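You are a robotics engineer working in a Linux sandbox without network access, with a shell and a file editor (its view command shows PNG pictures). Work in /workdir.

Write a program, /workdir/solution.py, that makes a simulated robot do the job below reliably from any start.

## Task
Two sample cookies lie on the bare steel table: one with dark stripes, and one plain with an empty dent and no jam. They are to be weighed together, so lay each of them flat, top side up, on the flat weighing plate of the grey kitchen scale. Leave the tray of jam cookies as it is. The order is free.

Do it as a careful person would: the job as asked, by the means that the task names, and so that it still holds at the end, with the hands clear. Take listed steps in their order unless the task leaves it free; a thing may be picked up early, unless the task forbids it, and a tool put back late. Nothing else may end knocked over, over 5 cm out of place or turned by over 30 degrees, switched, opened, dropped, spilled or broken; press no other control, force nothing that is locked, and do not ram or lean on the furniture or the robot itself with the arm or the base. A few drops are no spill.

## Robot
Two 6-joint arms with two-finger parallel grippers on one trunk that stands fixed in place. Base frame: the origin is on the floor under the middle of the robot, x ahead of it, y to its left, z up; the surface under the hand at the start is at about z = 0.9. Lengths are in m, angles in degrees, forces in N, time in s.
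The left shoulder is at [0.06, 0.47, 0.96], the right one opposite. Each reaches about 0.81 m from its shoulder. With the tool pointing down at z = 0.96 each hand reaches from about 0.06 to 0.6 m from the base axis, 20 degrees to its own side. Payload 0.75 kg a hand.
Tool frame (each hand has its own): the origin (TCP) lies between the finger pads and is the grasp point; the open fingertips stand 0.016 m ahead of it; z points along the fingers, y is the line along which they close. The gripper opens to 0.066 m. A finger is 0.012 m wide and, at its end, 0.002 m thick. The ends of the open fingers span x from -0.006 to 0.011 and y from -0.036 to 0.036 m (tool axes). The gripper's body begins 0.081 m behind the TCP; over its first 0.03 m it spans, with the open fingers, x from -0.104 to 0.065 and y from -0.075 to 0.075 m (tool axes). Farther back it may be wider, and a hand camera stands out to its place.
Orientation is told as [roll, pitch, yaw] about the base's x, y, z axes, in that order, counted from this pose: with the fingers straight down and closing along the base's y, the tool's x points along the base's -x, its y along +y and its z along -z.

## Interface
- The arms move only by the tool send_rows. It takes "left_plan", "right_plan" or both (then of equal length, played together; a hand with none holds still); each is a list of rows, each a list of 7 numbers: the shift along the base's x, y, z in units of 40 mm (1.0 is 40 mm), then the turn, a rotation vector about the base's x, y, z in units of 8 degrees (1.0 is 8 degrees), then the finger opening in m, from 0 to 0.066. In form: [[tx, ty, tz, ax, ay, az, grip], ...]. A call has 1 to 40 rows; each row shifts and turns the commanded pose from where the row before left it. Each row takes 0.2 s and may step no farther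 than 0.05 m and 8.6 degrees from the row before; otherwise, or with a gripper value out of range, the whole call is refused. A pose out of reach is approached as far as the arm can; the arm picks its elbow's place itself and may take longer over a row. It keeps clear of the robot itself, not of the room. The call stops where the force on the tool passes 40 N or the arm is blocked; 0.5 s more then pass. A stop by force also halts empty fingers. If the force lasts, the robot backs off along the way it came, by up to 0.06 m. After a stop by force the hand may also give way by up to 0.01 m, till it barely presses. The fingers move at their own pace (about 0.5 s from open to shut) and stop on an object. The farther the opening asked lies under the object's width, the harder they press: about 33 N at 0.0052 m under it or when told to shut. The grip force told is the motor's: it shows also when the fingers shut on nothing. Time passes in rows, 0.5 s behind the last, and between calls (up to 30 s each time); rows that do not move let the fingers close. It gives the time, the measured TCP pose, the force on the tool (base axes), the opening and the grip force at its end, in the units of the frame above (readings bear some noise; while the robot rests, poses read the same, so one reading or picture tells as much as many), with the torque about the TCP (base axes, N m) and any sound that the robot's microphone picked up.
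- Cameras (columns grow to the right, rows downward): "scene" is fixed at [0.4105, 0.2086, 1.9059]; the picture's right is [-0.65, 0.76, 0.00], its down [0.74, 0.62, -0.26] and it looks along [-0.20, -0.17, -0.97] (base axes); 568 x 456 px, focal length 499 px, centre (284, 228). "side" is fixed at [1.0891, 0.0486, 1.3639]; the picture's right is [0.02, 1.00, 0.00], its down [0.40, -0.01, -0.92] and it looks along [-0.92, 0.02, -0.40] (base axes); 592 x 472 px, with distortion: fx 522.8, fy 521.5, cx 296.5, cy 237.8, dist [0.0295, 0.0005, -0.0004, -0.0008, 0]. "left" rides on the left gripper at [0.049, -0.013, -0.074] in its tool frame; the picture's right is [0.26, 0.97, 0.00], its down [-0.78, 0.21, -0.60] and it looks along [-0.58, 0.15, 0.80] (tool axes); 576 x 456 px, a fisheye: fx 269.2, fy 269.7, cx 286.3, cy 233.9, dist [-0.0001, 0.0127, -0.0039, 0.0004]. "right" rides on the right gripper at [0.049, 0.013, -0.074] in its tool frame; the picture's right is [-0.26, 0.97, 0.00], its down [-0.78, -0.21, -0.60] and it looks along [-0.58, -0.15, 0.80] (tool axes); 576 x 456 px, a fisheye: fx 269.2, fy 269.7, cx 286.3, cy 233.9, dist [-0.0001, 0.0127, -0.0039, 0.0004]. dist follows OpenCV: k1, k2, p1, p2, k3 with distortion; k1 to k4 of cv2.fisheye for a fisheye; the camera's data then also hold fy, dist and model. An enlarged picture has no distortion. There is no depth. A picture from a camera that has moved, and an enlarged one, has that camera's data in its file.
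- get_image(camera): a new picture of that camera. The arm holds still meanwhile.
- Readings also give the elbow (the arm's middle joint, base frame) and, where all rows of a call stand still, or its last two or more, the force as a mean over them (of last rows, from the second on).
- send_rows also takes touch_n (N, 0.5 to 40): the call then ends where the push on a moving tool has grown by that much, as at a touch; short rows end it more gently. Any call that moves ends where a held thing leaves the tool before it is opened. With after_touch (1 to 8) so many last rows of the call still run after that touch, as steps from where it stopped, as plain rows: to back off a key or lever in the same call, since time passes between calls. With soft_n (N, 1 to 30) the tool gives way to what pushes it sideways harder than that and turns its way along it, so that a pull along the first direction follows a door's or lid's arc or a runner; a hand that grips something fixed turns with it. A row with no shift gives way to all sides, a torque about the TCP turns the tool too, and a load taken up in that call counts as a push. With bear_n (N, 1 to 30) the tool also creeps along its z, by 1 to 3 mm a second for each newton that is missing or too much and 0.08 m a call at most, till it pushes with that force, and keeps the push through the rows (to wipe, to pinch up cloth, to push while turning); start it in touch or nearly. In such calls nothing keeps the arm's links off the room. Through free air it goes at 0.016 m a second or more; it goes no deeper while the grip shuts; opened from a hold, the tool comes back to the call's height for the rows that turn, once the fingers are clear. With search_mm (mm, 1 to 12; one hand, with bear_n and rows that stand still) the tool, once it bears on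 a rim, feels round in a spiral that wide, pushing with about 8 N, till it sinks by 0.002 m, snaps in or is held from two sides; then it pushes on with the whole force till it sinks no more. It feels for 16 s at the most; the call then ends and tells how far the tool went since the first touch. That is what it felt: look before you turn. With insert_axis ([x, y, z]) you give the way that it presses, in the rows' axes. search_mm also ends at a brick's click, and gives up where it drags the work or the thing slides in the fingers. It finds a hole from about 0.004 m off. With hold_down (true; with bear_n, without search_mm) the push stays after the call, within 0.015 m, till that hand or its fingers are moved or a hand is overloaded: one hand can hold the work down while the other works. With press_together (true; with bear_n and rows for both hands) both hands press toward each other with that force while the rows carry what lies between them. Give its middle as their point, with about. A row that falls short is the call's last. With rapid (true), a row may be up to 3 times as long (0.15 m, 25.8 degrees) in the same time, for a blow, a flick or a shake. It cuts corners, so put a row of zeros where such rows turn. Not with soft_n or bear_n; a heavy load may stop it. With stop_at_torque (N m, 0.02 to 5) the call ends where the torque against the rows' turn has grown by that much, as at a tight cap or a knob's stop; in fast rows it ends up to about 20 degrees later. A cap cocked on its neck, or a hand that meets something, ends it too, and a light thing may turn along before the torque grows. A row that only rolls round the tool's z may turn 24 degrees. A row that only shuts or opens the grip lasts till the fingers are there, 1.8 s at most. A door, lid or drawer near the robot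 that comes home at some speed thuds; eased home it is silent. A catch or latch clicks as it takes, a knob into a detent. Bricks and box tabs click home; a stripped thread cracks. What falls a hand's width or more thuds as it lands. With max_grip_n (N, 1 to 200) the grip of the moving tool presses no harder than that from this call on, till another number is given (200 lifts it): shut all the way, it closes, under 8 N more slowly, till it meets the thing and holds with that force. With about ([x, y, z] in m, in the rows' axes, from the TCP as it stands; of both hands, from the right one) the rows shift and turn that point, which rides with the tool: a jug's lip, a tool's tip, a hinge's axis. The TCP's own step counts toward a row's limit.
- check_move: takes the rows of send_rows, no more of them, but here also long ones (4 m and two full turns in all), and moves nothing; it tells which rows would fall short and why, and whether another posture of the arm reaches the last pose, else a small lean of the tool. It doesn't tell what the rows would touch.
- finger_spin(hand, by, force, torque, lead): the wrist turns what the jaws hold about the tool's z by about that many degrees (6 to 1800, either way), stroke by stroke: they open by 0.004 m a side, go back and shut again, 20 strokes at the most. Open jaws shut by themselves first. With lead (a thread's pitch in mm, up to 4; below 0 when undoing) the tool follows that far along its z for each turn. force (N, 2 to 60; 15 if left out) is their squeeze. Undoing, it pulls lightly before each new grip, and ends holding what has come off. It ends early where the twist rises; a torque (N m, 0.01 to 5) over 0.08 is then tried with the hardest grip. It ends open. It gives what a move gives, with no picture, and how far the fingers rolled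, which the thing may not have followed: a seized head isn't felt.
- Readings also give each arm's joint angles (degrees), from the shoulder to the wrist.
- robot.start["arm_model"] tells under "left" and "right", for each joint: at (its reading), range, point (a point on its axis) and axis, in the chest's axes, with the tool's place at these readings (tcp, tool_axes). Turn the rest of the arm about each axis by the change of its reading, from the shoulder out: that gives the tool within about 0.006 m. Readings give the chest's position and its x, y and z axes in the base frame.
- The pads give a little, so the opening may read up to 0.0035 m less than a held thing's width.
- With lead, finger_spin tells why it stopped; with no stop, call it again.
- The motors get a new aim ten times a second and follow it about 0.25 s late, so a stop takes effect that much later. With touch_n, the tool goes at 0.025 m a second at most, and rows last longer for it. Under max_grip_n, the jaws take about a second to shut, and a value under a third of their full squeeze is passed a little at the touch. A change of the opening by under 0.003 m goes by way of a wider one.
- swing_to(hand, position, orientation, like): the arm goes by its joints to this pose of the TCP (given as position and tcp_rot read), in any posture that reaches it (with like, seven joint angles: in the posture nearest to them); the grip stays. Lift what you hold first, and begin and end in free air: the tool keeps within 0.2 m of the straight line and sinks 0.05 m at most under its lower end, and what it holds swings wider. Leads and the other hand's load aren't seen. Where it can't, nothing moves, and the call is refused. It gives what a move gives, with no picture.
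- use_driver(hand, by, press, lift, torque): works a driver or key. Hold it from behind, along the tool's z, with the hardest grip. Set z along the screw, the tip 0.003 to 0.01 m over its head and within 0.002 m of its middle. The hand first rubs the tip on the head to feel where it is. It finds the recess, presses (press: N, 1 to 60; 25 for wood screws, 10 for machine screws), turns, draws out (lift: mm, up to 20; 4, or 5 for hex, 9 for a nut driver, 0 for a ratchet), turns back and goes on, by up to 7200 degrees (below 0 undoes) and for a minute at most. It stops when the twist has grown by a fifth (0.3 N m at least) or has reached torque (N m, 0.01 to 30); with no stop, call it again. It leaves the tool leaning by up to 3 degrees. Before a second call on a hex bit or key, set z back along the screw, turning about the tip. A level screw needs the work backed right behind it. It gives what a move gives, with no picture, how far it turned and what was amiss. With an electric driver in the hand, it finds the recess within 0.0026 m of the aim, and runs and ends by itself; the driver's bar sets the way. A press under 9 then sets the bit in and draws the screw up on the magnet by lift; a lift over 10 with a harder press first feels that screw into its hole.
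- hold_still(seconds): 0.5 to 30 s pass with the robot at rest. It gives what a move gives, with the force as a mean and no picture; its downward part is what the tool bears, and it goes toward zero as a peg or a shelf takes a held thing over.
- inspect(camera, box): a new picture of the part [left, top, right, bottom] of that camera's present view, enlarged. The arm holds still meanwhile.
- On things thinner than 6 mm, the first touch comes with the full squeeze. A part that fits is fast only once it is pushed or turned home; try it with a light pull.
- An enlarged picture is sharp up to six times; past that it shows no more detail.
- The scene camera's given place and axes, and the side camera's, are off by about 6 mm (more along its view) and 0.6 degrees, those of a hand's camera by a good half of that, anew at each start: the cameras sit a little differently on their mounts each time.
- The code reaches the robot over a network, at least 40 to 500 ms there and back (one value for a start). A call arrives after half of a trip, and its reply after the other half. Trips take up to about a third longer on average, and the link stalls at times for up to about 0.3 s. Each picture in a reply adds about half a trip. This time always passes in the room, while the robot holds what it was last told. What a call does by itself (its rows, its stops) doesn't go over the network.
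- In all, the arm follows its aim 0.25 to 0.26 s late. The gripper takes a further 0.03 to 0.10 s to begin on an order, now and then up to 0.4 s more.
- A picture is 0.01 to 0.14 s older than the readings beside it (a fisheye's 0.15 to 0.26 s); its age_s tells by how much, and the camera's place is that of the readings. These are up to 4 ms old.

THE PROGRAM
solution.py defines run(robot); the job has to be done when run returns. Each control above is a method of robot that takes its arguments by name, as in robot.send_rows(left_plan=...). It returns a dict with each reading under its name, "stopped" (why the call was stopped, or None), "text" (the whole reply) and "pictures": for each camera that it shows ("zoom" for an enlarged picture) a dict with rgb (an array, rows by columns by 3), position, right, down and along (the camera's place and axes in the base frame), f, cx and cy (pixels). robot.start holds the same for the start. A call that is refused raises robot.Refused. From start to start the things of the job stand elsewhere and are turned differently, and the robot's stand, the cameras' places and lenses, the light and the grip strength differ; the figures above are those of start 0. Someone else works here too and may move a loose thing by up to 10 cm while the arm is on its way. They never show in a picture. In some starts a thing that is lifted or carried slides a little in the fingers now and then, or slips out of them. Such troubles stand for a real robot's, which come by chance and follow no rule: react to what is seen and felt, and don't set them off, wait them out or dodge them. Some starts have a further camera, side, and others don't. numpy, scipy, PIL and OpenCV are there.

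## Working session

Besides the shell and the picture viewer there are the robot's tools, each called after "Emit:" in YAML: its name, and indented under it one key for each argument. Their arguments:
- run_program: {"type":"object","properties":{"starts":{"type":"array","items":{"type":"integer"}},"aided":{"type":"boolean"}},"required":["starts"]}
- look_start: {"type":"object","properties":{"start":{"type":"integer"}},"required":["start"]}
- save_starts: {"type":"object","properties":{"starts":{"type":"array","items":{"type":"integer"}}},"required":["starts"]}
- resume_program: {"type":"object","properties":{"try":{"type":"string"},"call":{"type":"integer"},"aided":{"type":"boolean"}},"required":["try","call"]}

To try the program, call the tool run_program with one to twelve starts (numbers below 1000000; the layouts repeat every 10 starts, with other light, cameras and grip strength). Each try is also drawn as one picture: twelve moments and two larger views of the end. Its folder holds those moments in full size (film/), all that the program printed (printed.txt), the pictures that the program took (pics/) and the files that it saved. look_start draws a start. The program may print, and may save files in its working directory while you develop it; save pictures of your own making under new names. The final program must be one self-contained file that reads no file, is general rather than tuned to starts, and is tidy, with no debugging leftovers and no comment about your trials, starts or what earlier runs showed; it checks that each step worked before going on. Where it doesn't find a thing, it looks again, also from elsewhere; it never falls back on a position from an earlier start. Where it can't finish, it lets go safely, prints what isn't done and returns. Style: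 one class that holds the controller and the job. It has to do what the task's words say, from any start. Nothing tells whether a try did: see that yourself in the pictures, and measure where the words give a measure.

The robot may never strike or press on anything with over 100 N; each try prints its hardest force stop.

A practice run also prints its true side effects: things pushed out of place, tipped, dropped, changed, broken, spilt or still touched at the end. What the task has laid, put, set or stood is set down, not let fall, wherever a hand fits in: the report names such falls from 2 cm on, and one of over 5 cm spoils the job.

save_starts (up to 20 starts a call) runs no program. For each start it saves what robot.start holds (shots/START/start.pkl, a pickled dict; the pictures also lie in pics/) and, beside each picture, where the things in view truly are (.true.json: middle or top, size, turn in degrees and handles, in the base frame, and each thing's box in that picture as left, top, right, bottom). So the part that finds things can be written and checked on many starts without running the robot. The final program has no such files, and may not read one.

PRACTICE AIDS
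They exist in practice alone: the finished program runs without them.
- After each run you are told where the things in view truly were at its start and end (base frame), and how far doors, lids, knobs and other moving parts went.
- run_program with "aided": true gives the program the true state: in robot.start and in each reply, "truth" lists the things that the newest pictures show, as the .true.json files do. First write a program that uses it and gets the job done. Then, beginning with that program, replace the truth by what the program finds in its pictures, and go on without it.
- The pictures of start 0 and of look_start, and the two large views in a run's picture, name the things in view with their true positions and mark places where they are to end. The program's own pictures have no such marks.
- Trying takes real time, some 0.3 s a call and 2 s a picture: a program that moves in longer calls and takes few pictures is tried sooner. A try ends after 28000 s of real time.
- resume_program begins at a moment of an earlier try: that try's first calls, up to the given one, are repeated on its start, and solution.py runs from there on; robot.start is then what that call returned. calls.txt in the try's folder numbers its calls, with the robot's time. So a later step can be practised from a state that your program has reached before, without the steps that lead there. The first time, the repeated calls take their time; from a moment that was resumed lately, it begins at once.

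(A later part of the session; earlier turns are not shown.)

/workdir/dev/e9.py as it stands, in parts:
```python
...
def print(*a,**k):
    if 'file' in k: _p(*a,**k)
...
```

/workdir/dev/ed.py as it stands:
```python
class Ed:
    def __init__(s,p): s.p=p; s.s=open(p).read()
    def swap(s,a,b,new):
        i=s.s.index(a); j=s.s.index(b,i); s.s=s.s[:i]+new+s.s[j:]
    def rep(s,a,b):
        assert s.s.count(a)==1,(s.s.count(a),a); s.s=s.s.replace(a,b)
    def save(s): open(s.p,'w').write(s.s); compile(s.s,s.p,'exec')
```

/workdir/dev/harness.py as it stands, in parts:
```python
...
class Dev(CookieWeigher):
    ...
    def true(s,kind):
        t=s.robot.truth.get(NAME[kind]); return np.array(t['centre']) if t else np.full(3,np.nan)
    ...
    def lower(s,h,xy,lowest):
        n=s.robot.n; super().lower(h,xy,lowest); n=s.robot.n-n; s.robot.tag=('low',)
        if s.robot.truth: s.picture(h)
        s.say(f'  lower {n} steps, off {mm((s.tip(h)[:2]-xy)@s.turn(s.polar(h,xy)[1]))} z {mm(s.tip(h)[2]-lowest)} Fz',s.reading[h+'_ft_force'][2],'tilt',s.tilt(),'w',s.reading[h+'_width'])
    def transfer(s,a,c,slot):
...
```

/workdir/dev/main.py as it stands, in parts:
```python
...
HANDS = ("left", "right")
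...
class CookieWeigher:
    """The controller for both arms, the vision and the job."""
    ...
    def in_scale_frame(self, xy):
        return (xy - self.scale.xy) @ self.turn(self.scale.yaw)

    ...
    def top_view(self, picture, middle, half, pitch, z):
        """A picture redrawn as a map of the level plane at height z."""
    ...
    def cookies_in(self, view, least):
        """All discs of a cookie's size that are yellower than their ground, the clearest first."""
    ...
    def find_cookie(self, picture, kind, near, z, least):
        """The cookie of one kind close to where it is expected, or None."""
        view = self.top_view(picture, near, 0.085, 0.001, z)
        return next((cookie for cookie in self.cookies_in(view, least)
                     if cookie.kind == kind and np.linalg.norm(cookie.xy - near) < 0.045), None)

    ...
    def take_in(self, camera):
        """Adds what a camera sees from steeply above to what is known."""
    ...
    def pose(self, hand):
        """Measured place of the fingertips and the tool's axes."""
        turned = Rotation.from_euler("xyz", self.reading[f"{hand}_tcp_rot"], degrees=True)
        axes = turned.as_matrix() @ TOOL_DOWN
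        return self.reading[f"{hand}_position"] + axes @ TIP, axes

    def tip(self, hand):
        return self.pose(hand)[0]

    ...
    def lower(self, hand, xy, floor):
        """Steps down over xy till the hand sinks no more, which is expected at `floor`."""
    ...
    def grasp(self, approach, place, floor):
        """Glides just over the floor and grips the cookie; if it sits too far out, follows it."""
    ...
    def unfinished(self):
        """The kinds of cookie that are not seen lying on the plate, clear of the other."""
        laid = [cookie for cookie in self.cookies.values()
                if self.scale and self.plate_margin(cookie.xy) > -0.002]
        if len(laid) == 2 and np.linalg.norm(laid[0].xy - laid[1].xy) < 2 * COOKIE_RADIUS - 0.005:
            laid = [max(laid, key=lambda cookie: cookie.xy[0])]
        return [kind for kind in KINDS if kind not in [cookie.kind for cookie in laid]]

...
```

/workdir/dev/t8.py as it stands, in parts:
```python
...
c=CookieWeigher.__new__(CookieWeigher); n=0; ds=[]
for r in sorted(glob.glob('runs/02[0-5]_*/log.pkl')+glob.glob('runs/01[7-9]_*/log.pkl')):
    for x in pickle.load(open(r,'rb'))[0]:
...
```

Emit:
run_program:
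  starts: [100,101,102,103,104,105,106,107,108,109]

```text
start 100: the program ran to its end; ended at 140 s after 95 calls; force stops 0; side effects: none; picture: runs/029_start100/film.png
truly, at the start (base frame, m): striped cookie middle [0.332, 0.397, 0.91], turned -45.0 degrees; kitchen scale pan top [0.408, 0.05, 0.918], turned -90.0 degrees; plain test cookie middle [0.379, -0.228, 0.91], turned 142.0 degrees; kitchen scale tare button middle [0.304, -0.005, 0.919], slid to -0.0 (shut 0.0, open 0.002); kitchen scale middle [0.39, 0.05, 0.909], turned -90.0 degrees; jam cookie middle [0.598, -0.109, 0.913], turned -45.0 degrees; jam cookie middle [0.608, -0.009, 0.913], turned -63.0 degrees; jam cookie middle [0.604, 0.098, 0.913], turned -115.0 degrees; jam cookie middle [0.61, -0.217, 0.913], turned 56.0 degrees; jam cookie middle [0.608, 0.209, 0.913], turned 128.0 degrees; jam cookie middle [0.61, 0.295, 0.912], turned 18.0 degrees; jam cookie middle [0.706, -0.09, 0.913], turned 58.0 degrees
truly, at the end (base frame, m): striped cookie middle [0.44, 0.072, 0.928], turned -81.0 degrees; kitchen scale pan top [0.408, 0.05, 0.918], turned -90.0 degrees; plain test cookie middle [0.382, 0.025, 0.928], turned 149.0 degrees; kitchen scale tare button middle [0.304, -0.005, 0.919], slid to -0.0 (shut 0.0, open 0.002); kitchen scale middle [0.39, 0.05, 0.909], turned -90.0 degrees
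truly, parts that move: kitchen scale tare button slides from 0 (shut) to 2 (open) mm: -0 at the start, -0 to -0 on the way, -0 at the end
Both sample cookies lie on the weighing plate.

start 101: the program ran to its end; ended at 187 s after 141 calls; force stops 0; side effects: none; picture: runs/029_start101/film.png
truly, at the start (base frame, m): striped cookie middle [0.424, 0.185, 0.91], turned 165.0 degrees; kitchen scale pan top [0.408, 0.0, 0.918], turned -90.0 degrees; plain test cookie middle [0.384, -0.227, 0.91], turned -58.0 degrees; kitchen scale tare button middle [0.304, -0.055, 0.919], slid to -0.0 (shut 0.0, open 0.002); kitchen scale middle [0.39, 0.0, 0.909], turned -90.0 degrees; jam cookie middle [0.598, -0.159, 0.913], turned -45.0 degrees; jam cookie middle [0.608, -0.059, 0.913], turned -63.0 degrees; jam cookie middle [0.608, 0.159, 0.913], turned 128.0 degrees; jam cookie middle [0.604, 0.048, 0.913], turned -115.0 degrees; jam cookie middle [0.61, -0.267, 0.913], turned 56.0 degrees; jam cookie middle [0.61, 0.245, 0.912], turned 18.0 degrees
truly, at the end (base frame, m): striped cookie middle [0.384, 0.024, 0.928], turned 170.0 degrees; kitchen scale pan top [0.407, 0.0, 0.918], turned -90.0 degrees; plain test cookie middle [0.439, -0.025, 0.928], turned -45.0 degrees; kitchen scale tare button middle [0.303, -0.055, 0.919], slid to -0.0 (shut 0.0, open 0.002); kitchen scale middle [0.389, 0.0, 0.909], turned -90.0 degrees
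truly, parts that move: kitchen scale tare button slides from 0 (shut) to 2 (open) mm: -0 at the start, -0 to -0 on the way, -0 at the end
The right hand starts over: the plain cookie is not under the hand
The left hand starts over: stopped in row 4 (left hand): the held thing left the tool; the commanded pose is now the measured one
Both sample cookies lie on the weighing plate.

start 102: the program ran to its end; ended at 152 s after 105 calls; force stops 0; side effects: none; picture: runs/029_start102/film.png
truly, at the start (base frame, m): striped cookie middle [0.395, 0.268, 0.91], turned 98.0 degrees; kitchen scale pan top [0.458, 0.05, 0.918], turned -90.0 degrees; plain test cookie middle [0.437, -0.243, 0.91], turned 120.0 degrees; kitchen scale tare button middle [0.354, -0.005, 0.919], slid to -0.0 (shut 0.0, open 0.002); kitchen scale middle [0.44, 0.05, 0.909], turned -90.0 degrees; jam cookie middle [0.658, 0.209, 0.913], turned 128.0 degrees; jam cookie middle [0.648, -0.109, 0.913], turned -45.0 degrees; jam cookie middle [0.654, 0.098, 0.913], turned -115.0 degrees; jam cookie middle [0.66, 0.295, 0.912], turned 18.0 degrees; jam cookie middle [0.658, -0.009, 0.913], turned -63.0 degrees; jam cookie middle [0.66, -0.217, 0.913], turned 56.0 degrees
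truly, at the end (base frame, m): striped cookie middle [0.488, 0.073, 0.928], turned 88.0 degrees; kitchen scale pan top [0.458, 0.05, 0.918], turned -90.0 degrees; plain test cookie middle [0.428, 0.021, 0.928], turned 143.0 degrees; kitchen scale tare button middle [0.354, -0.005, 0.919], slid to -0.0 (shut 0.0, open 0.002); kitchen scale middle [0.44, 0.05, 0.909], turned -90.0 degrees
truly, parts that move: kitchen scale tare button slides from 0 (shut) to 2 (open) mm: -0 at the start, -0 to -0 on the way, -0 at the end
Both sample cookies lie on the weighing plate.

start 103: the program ran to its end; ended at 333 s after 211 calls; force stops 0; side effects: none; picture: runs/029_start103/film.png
truly, at the start (base frame, m): striped cookie middle [0.366, 0.32, 0.91], turned 134.0 degrees; kitchen scale pan top [0.458, 0.0, 0.918], turned -90.0 degrees; plain test cookie middle [0.405, -0.325, 0.91], turned 167.0 degrees; kitchen scale tare button middle [0.354, -0.055, 0.919], slid to -0.0 (shut 0.0, open 0.002); kitchen scale middle [0.44, 0.0, 0.909], turned -90.0 degrees; jam cookie middle [0.658, 0.159, 0.913], turned 128.0 degrees; jam cookie middle [0.66, 0.245, 0.912], turned 18.0 degrees; jam cookie middle [0.654, 0.048, 0.913], turned -115.0 degrees; jam cookie middle [0.648, -0.159, 0.913], turned -45.0 degrees; jam cookie middle [0.658, -0.059, 0.913], turned -63.0 degrees; jam cookie middle [0.66, -0.267, 0.913], turned 56.0 degrees
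truly, at the end (base frame, m): striped cookie middle [0.49, 0.027, 0.928], turned 92.0 degrees; kitchen scale pan top [0.458, 0.0, 0.918], turned -90.0 degrees; plain test cookie middle [0.438, -0.024, 0.928], turned 178.0 degrees; kitchen scale tare button middle [0.354, -0.055, 0.919], slid to -0.0 (shut 0.0, open 0.002); kitchen scale middle [0.44, 0.0, 0.909], turned -90.0 degrees
truly, parts that move: kitchen scale tare button slides from 0 (shut) to 2 (open) mm: -0 at the start, -0 to -0 on the way, -0 at the end
The right hand starts over: the plain cookie is not under the hand
Both sample cookies lie on the weighing plate.

start 104: the program ran to its end; ended at 138 s after 91 calls; force stops 0; side effects: none; picture: runs/029_start104/film.png
truly, at the start (base frame, m): striped cookie middle [0.377, 0.222, 0.91], turned 29.0 degrees; kitchen scale pan top [0.408, 0.0, 0.918], turned -90.0 degrees; plain test cookie middle [0.361, -0.162, 0.91], turned -149.0 degrees; kitchen scale tare button middle [0.304, -0.055, 0.919], slid to -0.0 (shut 0.0, open 0.002); kitchen scale middle [0.39, 0.0, 0.909], turned -90.0 degrees; jam cookie middle [0.608, 0.159, 0.913], turned 128.0 degrees; jam cookie middle [0.61, 0.245, 0.912], turned 18.0 degrees; jam cookie middle [0.604, 0.048, 0.913], turned -115.0 degrees; jam cookie middle [0.598, -0.159, 0.913], turned -45.0 degrees; jam cookie middle [0.608, -0.059, 0.913], turned -63.0 degrees; jam cookie middle [0.61, -0.267, 0.913], turned 56.0 degrees; jam cookie middle [0.706, 0.153, 0.913], turned 180.0 degrees; jam cookie middle [0.716, 0.251, 0.913], turned -85.0 degrees; jam cookie middle [0.71, 0.044, 0.913], turned -5.0 degrees
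truly, at the end (base frame, m): striped cookie middle [0.383, 0.024, 0.928], turned 4.0 degrees; kitchen scale pan top [0.408, 0.0, 0.918], turned -90.0 degrees; plain test cookie middle [0.433, -0.027, 0.928], turned -137.0 degrees; kitchen scale tare button middle [0.304, -0.055, 0.919], slid to -0.0 (shut 0.0, open 0.002); kitchen scale middle [0.39, 0.0, 0.909], turned -90.0 degrees
truly, parts that move: kitchen scale tare button slides from 0 (shut) to 2 (open) mm: -0 at the start, -0 to -0 on the way, -0 at the end
Both sample cookies lie on the weighing plate.

start 105: the program ran to its end; ended at 272 s after 181 calls; force stops 0; side effects: none; picture: runs/029_start105/film.png
truly, at the start (base frame, m): striped cookie middle [0.454, 0.326, 0.91], turned 10.0 degrees; kitchen scale pan top [0.458, 0.05, 0.918], turned -90.0 degrees; plain test cookie middle [0.526, -0.129, 0.91], turned 114.0 degrees; kitchen scale tare button middle [0.354, -0.005, 0.919], slid to -0.0 (shut 0.0, open 0.002); kitchen scale middle [0.44, 0.05, 0.909], turned -90.0 degrees; jam cookie middle [0.648, -0.109, 0.913], turned -45.0 degrees; jam cookie middle [0.658, 0.209, 0.913], turned 128.0 degrees; jam cookie middle [0.658, -0.009, 0.913], turned -63.0 degrees; jam cookie middle [0.654, 0.098, 0.913], turned -115.0 degrees; jam cookie middle [0.66, 0.295, 0.912], turned 18.0 degrees; jam cookie middle [0.66, -0.217, 0.913], turned 56.0 degrees
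truly, at the end (base frame, m): striped cookie middle [0.49, 0.074, 0.928], turned -4.0 degrees; kitchen scale pan top [0.457, 0.05, 0.918], turned -90.0 degrees; plain test cookie middle [0.436, 0.021, 0.928], turned 137.0 degrees; kitchen scale tare button middle [0.353, -0.005, 0.919], slid to -0.0 (shut 0.0, open 0.002); kitchen scale middle [0.439, 0.05, 0.909], turned -90.0 degrees
truly, parts that move: kitchen scale tare button slides from 0 (shut) to 2 (open) mm: -0 at the start, -0 to -0 on the way, -0 at the end
The left hand starts over: the striped cookie is not under the hand
The left hand starts over: stopped in row 2 (left hand): the held thing left the tool; the commanded pose is now the measured one
Both sample cookies lie on the weighing plate.

start 106: the program ran to its end; ended at 140 s after 97 calls; force stops 0; side effects: none; picture: runs/029_start106/film.png
truly, at the start (base frame, m): striped cookie middle [0.298, 0.286, 0.91], turned -134.0 degrees; kitchen scale pan top [0.408, 0.0, 0.918], turned -90.0 degrees; plain test cookie middle [0.347, -0.165, 0.91], turned 141.0 degrees; kitchen scale tare button middle [0.304, -0.055, 0.919], slid to -0.0 (shut 0.0, open 0.002); kitchen scale middle [0.39, 0.0, 0.909], turned -90.0 degrees; jam cookie middle [0.608, 0.159, 0.913], turned 128.0 degrees; jam cookie middle [0.61, 0.245, 0.912], turned 18.0 degrees; jam cookie middle [0.604, 0.048, 0.913], turned -115.0 degrees; jam cookie middle [0.608, -0.059, 0.913], turned -63.0 degrees; jam cookie middle [0.598, -0.159, 0.913], turned -45.0 degrees; jam cookie middle [0.61, -0.267, 0.913], turned 56.0 degrees; jam cookie middle [0.706, 0.153, 0.913], turned 180.0 degrees; jam cookie middle [0.716, 0.251, 0.913], turned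 -85.0 degrees
truly, at the end (base frame, m): striped cookie middle [0.436, 0.022, 0.928], turned -144.0 degrees; kitchen scale pan top [0.408, 0.0, 0.918], turned -90.0 degrees; plain test cookie middle [0.378, -0.03, 0.928], turned 149.0 degrees; kitchen scale tare button middle [0.304, -0.055, 0.919], slid to -0.0 (shut 0.0, open 0.002); kitchen scale middle [0.39, 0.0, 0.909], turned -90.0 degrees
truly, parts that move: kitchen scale tare button slides from 0 (shut) to 2 (open) mm: -0 at the start, -0 to -0 on the way, -0 at the end
Both sample cookies lie on the weighing plate.

start 107: the program ran to its end; ended at 179 s after 113 calls; force stops 0; side effects: none; picture: runs/029_start107/film.png
truly, at the start (base frame, m): striped cookie middle [0.353, 0.165, 0.91], turned 80.0 degrees; kitchen scale pan top [0.408, 0.0, 0.918], turned -90.0 degrees; plain test cookie middle [0.317, -0.309, 0.91], turned -13.0 degrees; kitchen scale tare button middle [0.304, -0.055, 0.919], slid to -0.0 (shut 0.0, open 0.002); kitchen scale middle [0.39, 0.0, 0.909], turned -90.0 degrees; jam cookie middle [0.598, -0.159, 0.913], turned -45.0 degrees; jam cookie middle [0.61, -0.267, 0.913], turned 56.0 degrees; jam cookie middle [0.608, -0.059, 0.913], turned -63.0 degrees; jam cookie middle [0.705, -0.14, 0.913], turned 58.0 degrees; jam cookie middle [0.717, -0.263, 0.913], turned -165.0 degrees; jam cookie middle [0.604, 0.048, 0.913], turned -115.0 degrees; jam cookie middle [0.608, 0.159, 0.913], turned 128.0 degrees; jam cookie middle [0.61, 0.245, 0.912], turned 18.0 degrees; jam cookie middle [0.714, -0.057, 0.913], turned 158.0 degrees
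truly, at the end (base frame, m): striped cookie middle [0.383, 0.028, 0.928], turned 76.0 degrees; kitchen scale pan top [0.408, 0.0, 0.918], turned -90.0 degrees; plain test cookie middle [0.435, -0.026, 0.928], turned 2.0 degrees; kitchen scale tare button middle [0.304, -0.055, 0.919], slid to -0.0 (shut 0.0, open 0.002); kitchen scale middle [0.39, 0.0, 0.909], turned -90.0 degrees
truly, parts that move: kitchen scale tare button slides from 0 (shut) to 2 (open) mm: -0 at the start, -0 to -0 on the way, -0 at the end
The left hand starts over: the striped cookie is not under the hand
Both sample cookies lie on the weighing plate.

start 108: the program ran to its end; ended at 235 s after 166 calls; force stops 0; side effects: none; picture: runs/029_start108/film.png
truly, at the start (base frame, m): striped cookie middle [0.332, 0.22, 0.91], turned -111.0 degrees; kitchen scale pan top [0.408, 0.0, 0.918], turned -90.0 degrees; plain test cookie middle [0.329, -0.181, 0.91], turned 115.0 degrees; kitchen scale tare button middle [0.304, -0.055, 0.919], slid to -0.0 (shut 0.0, open 0.002); kitchen scale middle [0.39, 0.0, 0.909], turned -90.0 degrees; jam cookie middle [0.608, 0.159, 0.913], turned 128.0 degrees; jam cookie middle [0.61, 0.245, 0.912], turned 18.0 degrees; jam cookie middle [0.604, 0.048, 0.913], turned -115.0 degrees; jam cookie middle [0.598, -0.159, 0.913], turned -45.0 degrees; jam cookie middle [0.608, -0.059, 0.913], turned -63.0 degrees; jam cookie middle [0.61, -0.267, 0.913], turned 56.0 degrees; jam cookie middle [0.706, 0.153, 0.913], turned 180.0 degrees
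truly, at the end (base frame, m): striped cookie middle [0.38, 0.031, 0.928], turned -143.0 degrees; kitchen scale pan top [0.408, 0.0, 0.918], turned -90.0 degrees; plain test cookie middle [0.443, -0.025, 0.928], turned 129.0 degrees; kitchen scale tare button middle [0.304, -0.055, 0.919], slid to -0.0 (shut 0.0, open 0.002); kitchen scale middle [0.39, 0.0, 0.909], turned -90.0 degrees
truly, parts that move: kitchen scale tare button slides from 0 (shut) to 2 (open) mm: -0 at the start, -0 to -0 on the way, -0 at the end
The right hand starts over: the table was not felt where it should be
The left hand starts over: stopped in row 4 (left hand): the held thing left the tool; the commanded pose is now the measured one
The left hand starts over: stopped in row 1 (left hand): the held thing left the tool; the commanded pose is now the measured one
Both sample cookies lie on the weighing plate.

start 109: the program ran to its end; ended at 171 s after 111 calls; force stops 0; side effects: none; picture: runs/029_start109/film.png
truly, at the start (base frame, m): striped cookie middle [0.476, 0.165, 0.91], turned 153.0 degrees; kitchen scale pan top [0.458, 0.0, 0.918], turned -90.0 degrees; plain test cookie middle [0.447, -0.308, 0.91], turned 93.0 degrees; kitchen scale tare button middle [0.354, -0.055, 0.919], slid to -0.0 (shut 0.0, open 0.002); kitchen scale middle [0.44, 0.0, 0.909], turned -90.0 degrees; jam cookie middle [0.65, 0.934, 1.045], turned 99.0 degrees; jam cookie middle [0.651, 0.924, 0.969], turned -65.0 degrees; jam cookie middle [0.658, 0.917, 0.893], turned -126.0 degrees; jam cookie middle [0.648, -0.159, 0.913], turned -45.0 degrees; jam cookie middle [0.658, -0.059, 0.913], turned -63.0 degrees
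truly, at the end (base frame, m): striped cookie middle [0.436, 0.026, 0.928], turned 136.0 degrees; kitchen scale pan top [0.458, 0.0, 0.918], turned -90.0 degrees; plain test cookie middle [0.48, -0.031, 0.928], turned 131.0 degrees; kitchen scale tare button middle [0.354, -0.055, 0.919], slid to -0.0 (shut 0.0, open 0.002); kitchen scale middle [0.44, 0.0, 0.909], turned -90.0 degrees
truly, parts that move: kitchen scale tare button slides from 0 (shut) to 2 (open) mm: -0 at the start, -0 to -0 on the way, -0 at the end
The right hand starts over: the table was not felt where it should be
Both sample cookies lie on the weighing plate.
```

```bash
cd /workdir; ls runs/029_start108 runs/029_start108/film; for s in 108 109 103 105; do echo == $s; ls runs/029_start$s/pics | grep png | tr '\n' ' '; echo; done; head -14 runs/029_start109/calls.txt | cut -c1-160
```

```text
runs/029_start108:
calls.txt
film
film.png
pics
printed.txt
solution.py

runs/029_start108/film:
00_0s.png
01_17s.png
02_33s.png
03_56s.png
04_76s.png
05_87s.png
06_110s.png
07_131s.png
08_154s.png
09_183s.png
10_218s.png
11_235s.png
== 108
000_left.png 000_right.png 000_scene.png 000_side.png 004_scene.png 007_right.png 009_right.png 016_scene.png 019_right.png 021_right.png 032_right.png 059_scene.png 075_scene.png 078_left.png 080_left.png 091_left.png 112_scene.png 114_left.png 117_left.png 127_left.png 146_scene.png 148_left.png 150_left.png 161_left.png 181_scene.png 197_scene.png 
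== 109
000_left.png 000_right.png 000_scene.png 000_side.png 004_scene.png 007_right.png 009_right.png 017_scene.png 020_right.png 022_right.png 033_right.png 064_scene.png 081_scene.png 084_left.png 086_left.png 097_left.png 118_scene.png 135_scene.png 
== 103
000_left.png 000_right.png 000_scene.png 000_side.png 004_scene.png 007_left.png 009_left.png 021_left.png 052_scene.png 067_scene.png 070_right.png 072_right.png 083_right.png 084_zoom.png 090_scene.png 093_right.png 095_right.png 106_right.png 133_scene.png 149_scene.png 151_right.png 153_right.png 164_right.png 179_scene.png 204_scene.png 206_left.png 208_left.png 218_left.png 234_scene.png 248_scene.png 
== 105
000_left.png 000_right.png 000_scene.png 000_side.png 004_scene.png 007_left.png 009_left.png 020_left.png 021_zoom.png 027_scene.png 030_left.png 032_left.png 043_left.png 061_scene.png 064_left.png 066_left.png 077_left.png 103_scene.png 117_scene.png 119_left.png 122_left.png 132_left.png 148_scene.png 163_scene.png 165_right.png 167_right.png 177_right.png 197_scene.png 213_scene.png 
1 5.5 s send_rows
2 8.4 s send_rows
3 8.7 s get_image
4 15.3 s send_rows
5 15.5 s get_image
6 16.8 s send_rows
7 17.0 s get_image
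8 19.3 s send_rows
9 21.2 s send_rows
10 23.0 s send_rows
11 24.3 s send_rows
12 27.0 s send_rows
13 27.2 s get_image
14 33.9 s send_rows
```

View /workdir/runs/029_start103/film.png

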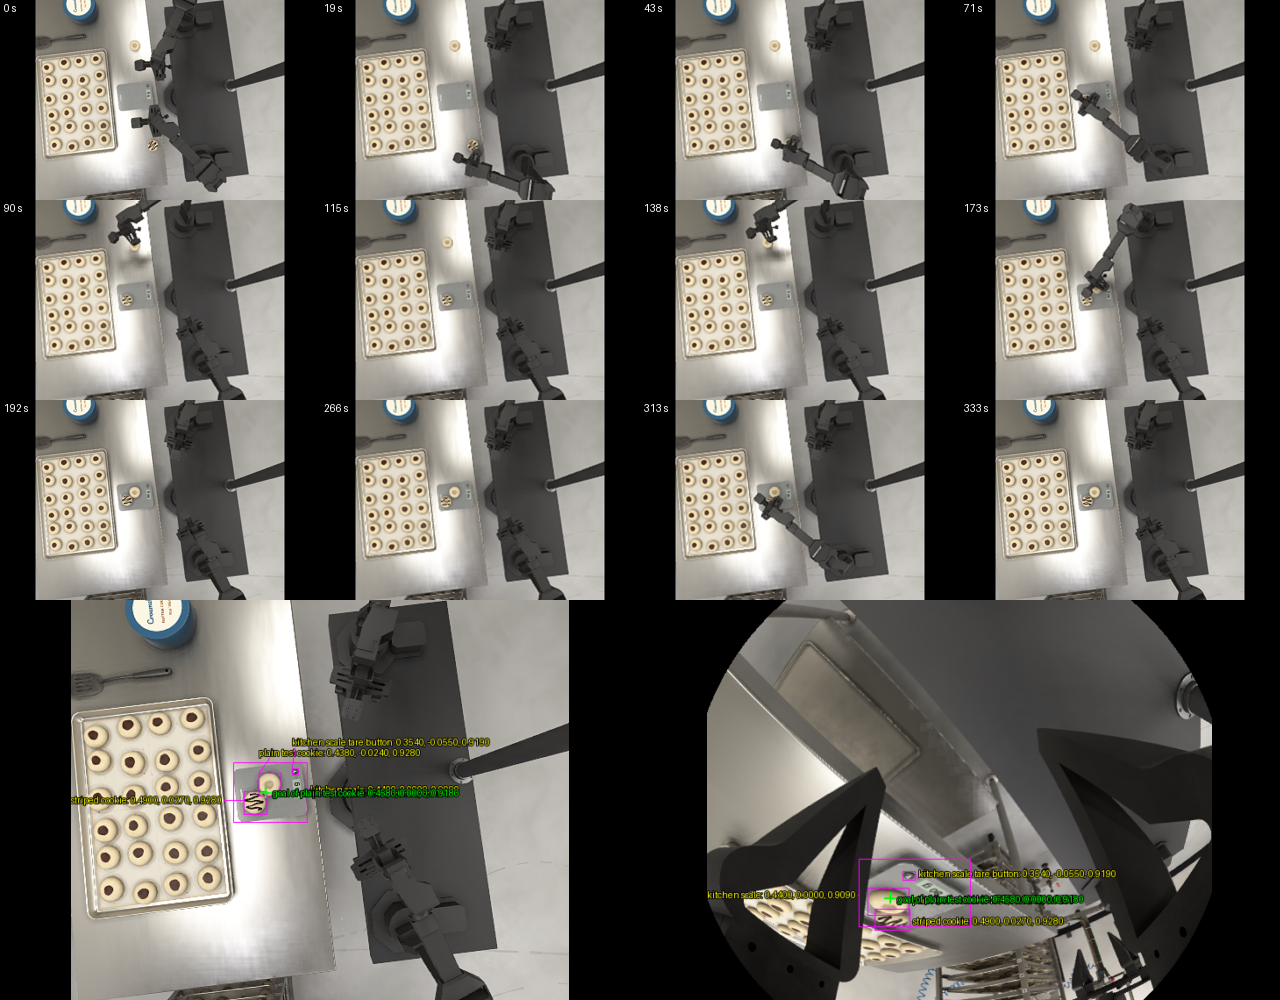

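```bash
cd /workdir && cat > dev/surv.py <<'E'
import sys,json,glob,numpy as np
sys.path.insert(0,'dev')
from main import *
def load(f):
    j=json.load(open(f[:-4]+'.json')); j=j.get('camera',j) if isinstance(j.get('camera'),dict) else j
    p={k:(np.array(v) if isinstance(v,list) else v) for k,v in j.items()}; p['rgb']=cv2.imread(f)[...,::-1].copy(); return p
if __name__=='__main__':
  for r in sys.argv[1:]:
    c=CookieWeigher.__new__(CookieWeigher); c.scale=None; print('==',r); fs=sorted(glob.glob(f'runs/{r}/pics/*scene.png')); p0=load(fs[0])
    for f in fs[1:]:
        p={**p0,'rgb':cv2.imread(f)[...,::-1].copy()}; c.picture=lambda cam:p; c.cookies={}; c.jam=[]; c.take_in('scene')
        print(f[-13:-10],{k[0]:(c.in_scale_frame(v.xy)*1e3).round().tolist() for k,v in sorted(c.cookies.items())},c.unfinished())
E
python3 dev/surv.py 029_start103 029_start105 029_start108 029_start109; python3 - <<'E'
import cv2,numpy as np
R=[np.hstack([cv2.resize(cv2.imread(f'/workdir/runs/029_start{s}/pics/{n}.png'),(400,317)) for n in ('004_scene','007_right','009_right',l)]) for s,l in((108,'016_scene'),(109,'017_scene'))]
cv2.imwrite('/tmp/a.png',np.vstack(R))
E
```

```text
== 029_start103
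004 {'p': [-54.0, -325.0], 's': [-94.0, 321.0]} ['striped', 'plain']
052 {'p': [-54.0, -325.0]} ['striped', 'plain']
067 {'p': [-54.0, -325.0], 's': [31.0, 22.0]} ['plain']
090 {'p': [-9.0, -352.0], 's': [31.0, 21.0]} ['plain']
133 {'s': [32.0, 24.0]} ['plain']
149 {'p': [-20.0, -22.0], 's': [31.0, 20.0]} ['plain']
179 {'s': [41.0, 32.0]} ['striped', 'plain']
204 {'p': [-20.0, -24.0], 's': [40.0, 30.0]} ['striped']
234 {'p': [-21.0, -26.0]} ['striped']
248 {'p': [-20.0, -24.0], 's': [29.0, 26.0]} []
== 029_start105
004 {'p': [68.0, -178.0], 's': [-3.0, 275.0]} ['striped', 'plain']
027 {'p': [68.0, -178.0], 's': [30.0, 334.0]} ['striped', 'plain']
061 {'p': [68.0, -178.0], 's': [61.0, 325.0]} ['striped', 'plain']
103 {'p': [68.0, -178.0]} ['striped', 'plain']
117 {'p': [68.0, -178.0], 's': [35.0, 34.0]} ['plain']
148 {'p': [68.0, -178.0]} ['striped', 'plain']
163 {'p': [68.0, -178.0], 's': [32.0, 25.0]} ['plain']
197 {'s': [32.0, 25.0]} ['plain']
213 {'p': [-22.0, -28.0], 's': [33.0, 25.0]} []
== 029_start108
004 {'p': [-78.0, -179.0], 's': [-77.0, 219.0]} ['striped', 'plain']
016 {'p': [-61.0, -277.0], 's': [-77.0, 219.0]} ['striped', 'plain']
059 {'s': [-77.0, 219.0]} ['striped', 'plain']
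075 {'p': [34.0, -24.0], 's': [-77.0, 219.0]} ['striped']
112 {'p': [34.0, -24.0], 's': [-56.0, 156.0]} ['striped']
146 {'p': [34.0, -24.0], 's': [-44.0, 152.0]} ['striped']
181 {'p': [34.0, -24.0]} ['striped']
197 {'p': [34.0, -24.0], 's': [-29.0, 32.0]} []
== 029_start109
004 {'p': [-12.0, -312.0], 's': [17.0, 165.0]} ['striped', 'plain']
017 {'p': [-35.0, -389.0], 's': [17.0, 165.0]} ['striped', 'plain']
064 {'s': [17.0, 165.0]} ['striped', 'plain']
081 {'p': [20.0, -33.0], 's': [17.0, 165.0]} ['striped']
118 {'p': [21.0, -31.0]} ['striped']
135 {'p': [20.0, -33.0], 's': [-24.0, 28.0]} []
```

View /tmp/a.png

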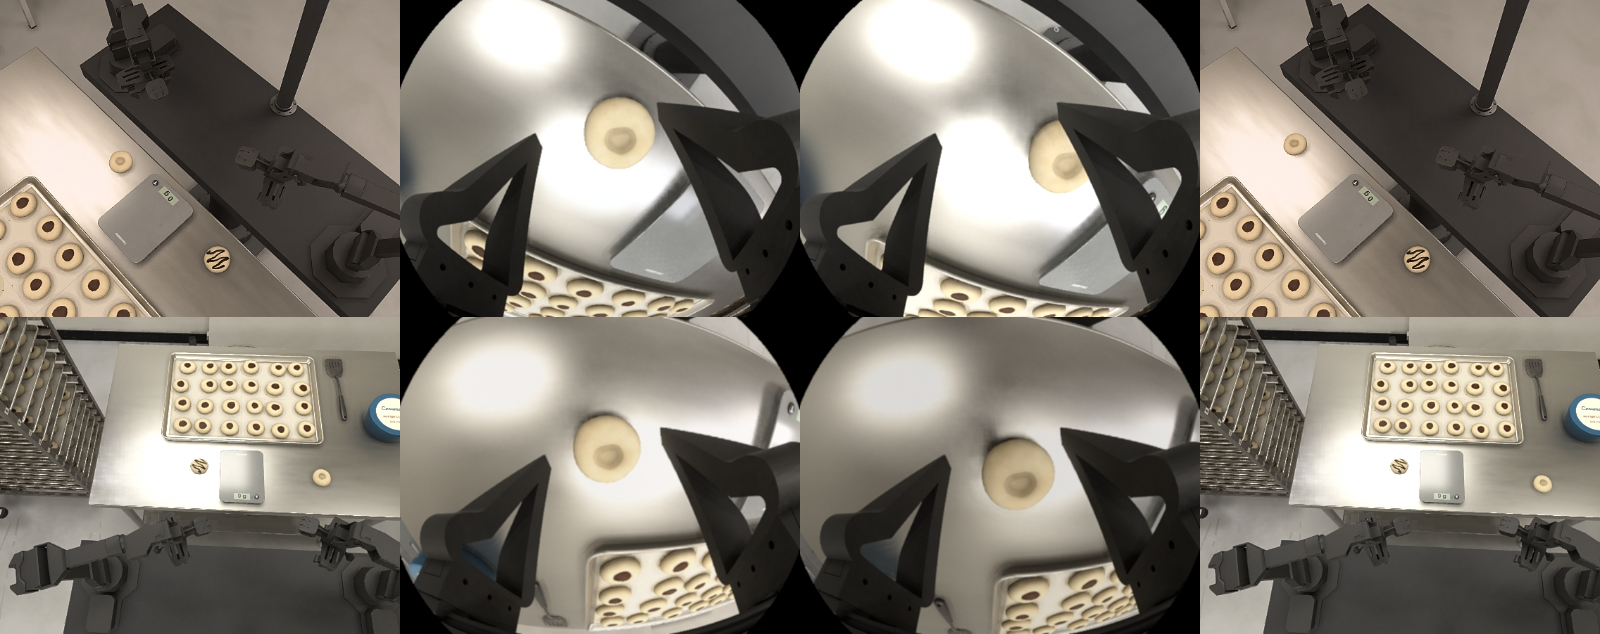

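```bash
cd /workdir && cat runs/029_start109/pics/009_right.json | tr -d ' \n' | cut -c1-500; echo; cat > dev/t14.py <<'E'
import sys; sys.path.insert(0,'dev')
from surv import *
import pickle
c=CookieWeigher.__new__(CookieWeigher)
for s in (108,109):
    for n in ('007','009'):
        p=load(f'runs/029_start{s}/pics/{n}_right.png')
        print(s,n,p['position'].round(3),[(k.kind,k.xy.round(3),round(float(k.score),2)) for k in c.cookies_in(c.top_view(p,p['position'][:2],0.2,0.002,0.908),0.35)])
# how far does an unmoved cookie seem to shift between the first sighting and the levelling picture?
D=[]
for r in sorted(glob.glob('runs/02[0-8]_*/log.pkl')+glob.glob('runs/01[7-9]_*/log.pkl')):
    L=pickle.load(open(r,'rb'))[0]
    for a,x in zip(L,L[1:]):
        if x['tag'] and x['tag'][0]=='level' and x['cam'] in HANDS and a['tag'][0]=='sight' and not a['zoom']:
            h=x['cam']; P=[]
            for y in (a,x):
                c.reading=y['read']; p=dict(y['pic']); p['position']=np.array(p['position'])-c.pose(h)[1]@y['mount'][h]; P.append(p)
            _,_,kind,near,z=a['tag']; f=c.find_cookie(P[0],kind,near,z,0.25)
            if not f: continue
            nm={'plain':'plain test cookie','striped':'striped cookie'}[kind]; moved=np.linalg.norm(np.subtract(a['truth'][nm]['centre'],x['truth'][nm]['centre']))
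            g=c.cookies_in(c.top_view(P[1],f.xy,0.085,0.001,z),0.25); d=min([(np.linalg.norm(k.xy-f.xy),k.score) for k in g],default=(0.099,0))
            D.append((round(moved*1e3),round(d[0]*1e3),round(float(d[1]),2),round(np.linalg.norm(c.tip(h)[:2]-f.xy)*1e3)))
D=np.array(D); print('moved',D[D[:,0]>2].tolist()); U=D[D[:,0]<=2]
for lo,hi in ((0,80),(80,110),(110,300)):
    u=U[(U[:,3]>=lo)&(U[:,3]<hi)]; print(lo,hi,len(u),np.sort(u[:,1])[::-1][:25])
E
python3 dev/t14.py
```

```text
{"position":[0.3642,-0.3356,1.0531],"right":[-0.1254,0.9921,-0.0081],"down":[0.8517,0.1118,0.512],"along":[0.5088,0.0573,-0.859],"f":269.2,"cx":286.3,"cy":233.9,"fy":269.7,"dist":[-0.0001,0.0127,-0.0039,0.0004],"model":"fisheye","age_s":0.241}

108 007 [ 0.284 -0.222  1.079] [('plain', array([ 0.328, -0.176]), 0.87)]
108 009 [ 0.296 -0.264  1.058] [(None, array([ 0.33 , -0.178]), 0.51)]
109 007 [ 0.377 -0.328  1.076] [('plain', array([ 0.449, -0.31 ]), 0.82)]
109 009 [ 0.364 -0.336  1.053] [('plain', array([ 0.446, -0.308]), 0.8)]
moved [[92.0, 64.0, 0.89, 49.0], [94.0, 69.0, 0.57, 71.0], [89.0, 69.0, 0.57, 67.0], [92.0, 87.0, 0.46, 88.0]]
0 80 124 [14. 14. 12. 12. 12. 11. 11. 10. 10. 10. 10. 10. 10. 10.  9.  9.  9.  9.
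  8.  8.  8.  8.  8.  8.  8.]
80 110 66 [28. 21. 19. 18. 18. 16. 14. 14. 14. 13. 13. 11. 11. 11. 10.  9.  9.  9.
  9.  8.  8.  8.  8.  8.  8.]
110 300 22 [99. 92. 81. 79. 30. 24. 20. 19. 18. 13. 13. 11.  8.  6.  6.  5.  5.  5.
  5.  5.  5.  5.]
```

```bash
cd /workdir && cat > dev/st8.py <<'E'
import glob,re,sys,numpy as np
R=[]
for pat in sys.argv[1:]:
  for r in sorted(glob.glob(f'runs/{pat}/res.txt')):
    cur=None; prev={}
    for l in open(r):
        if 'FAKE' in l or 'FAIL' in l: cur=None
        if m:=re.match(r' (\w+) (\w+) head (\S+) swerve (\S+) lean (\S+) .* roll (\S+)',l): cur=dict(h=m[1],k=m[2],head=float(m[3]),lean=float(m[5]),roll=float(m[6]))
        elif cur and (m:=re.match(r'  grasp@\d+ z\((.*?)\) along\((.*?),(.*?)\) w (\[.*\])',l)): cur.update(w=eval(m[4]),al=float(m[2]),lat=float(m[3]))
        elif cur and (m:=re.match(r'  lower .* off \((.*?),(.*?)\) .* w (\S+)',l)): cur.update(off=(float(m[1]),float(m[2])),wl=float(m[3])*1e3)
        elif cur and (m:=re.match(r'  laid for \((.*?),(.*?)\)',l)): cur['slot']=np.array([float(m[1]),float(m[2])])
        elif l.startswith('survey') and 'scale' in l:
            sc=np.array(eval(re.search(r'scale (\(.*?\))',l)[1])); now={k:np.array(eval(t or q)) for k,q,t in re.findall(r'(\w+) [\d.]+ rel(\(.*?\))(?: true(\(.*?\)))?',l)}
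            if cur and 'slot' in cur and abs(cur['slot'][1])<50 and abs(prev[cur['k']][1])>125:
                d=sc+cur['slot']-[60,470 if cur['h']=='left' else -470]; rr=np.hypot(*d); u=d/rr; e=now[cur['k']]-cur['slot']; sg=1 if cur['h']=='left' else -1
                R.append((sg,e@u,sg*(u[0]*e[1]-u[1]*e[0]),rr,cur['lean'],cur['wl'],cur['off'][0],sg*cur['off'][1],cur['w'][-1],len(cur['w'])))
            cur=None; prev=now
R=np.array(R); print(len(R))
for sg in (1,-1):
    q=R[R[:,0]==sg]; print('left' if sg>0 else 'right',len(q),'along',q[:,1].mean().round(1),q[:,1].std().round(1),'outward',q[:,2].mean().round(1),q[:,2].std().round(1))
X=np.c_[np.ones(len(R)),(R[:,3]-580)/50,R[:,4]+8,R[:,5]-64,R[:,6],R[:,7]]
for j in (1,2):
    b=np.linalg.lstsq(X,R[:,j],rcond=None)[0]; s=(R[:,j]-X@b).std(); print('1,reach,lean,width,off,offlat',b.round(2),'+-',(s*np.sqrt(np.diag(np.linalg.inv(X.T@X)))).round(2),s.round(1))
print('means',X.mean(0).round(1))
E
python3 dev/st8.py '02[1-8]_*'
```

```text
22
left 11 along 5.2 3.4 outward -3.7 2.2
right 11 along 3.1 3.2 outward 1.3 4.4
1,reach,lean,width,off,offlat [ 0.29 -3.28  0.51 -2.07  1.27 -0.31] +- [0.95 1.8  0.31 0.54 0.49 1.3 ] 2.3
1,reach,lean,width,off,offlat [ 1.68  3.92 -0.83  1.46 -0.53  2.65] +- [1.51 2.84 0.49 0.86 0.78 2.05] 3.7
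means [ 1.   0.2  2.1 -0.6  1.7 -0. ]
```

```bash
cd /workdir && PYTHONPATH=dev python3 - <<'E'
from ed import Ed
e=Ed('dev/harness.py')
e.rep("n=s.robot.n; super().lower(h,xy,lowest)","w0=s.reading[h+'_width']; n=s.robot.n; super().lower(h,xy,lowest)")
e.rep("lower {n} steps, off","lower {n} steps, w0={w0*1e3:.1f} off")
e.save()
E
cat dev/main.py dev/harness.py > solution.py
```

```text
(no output)
```

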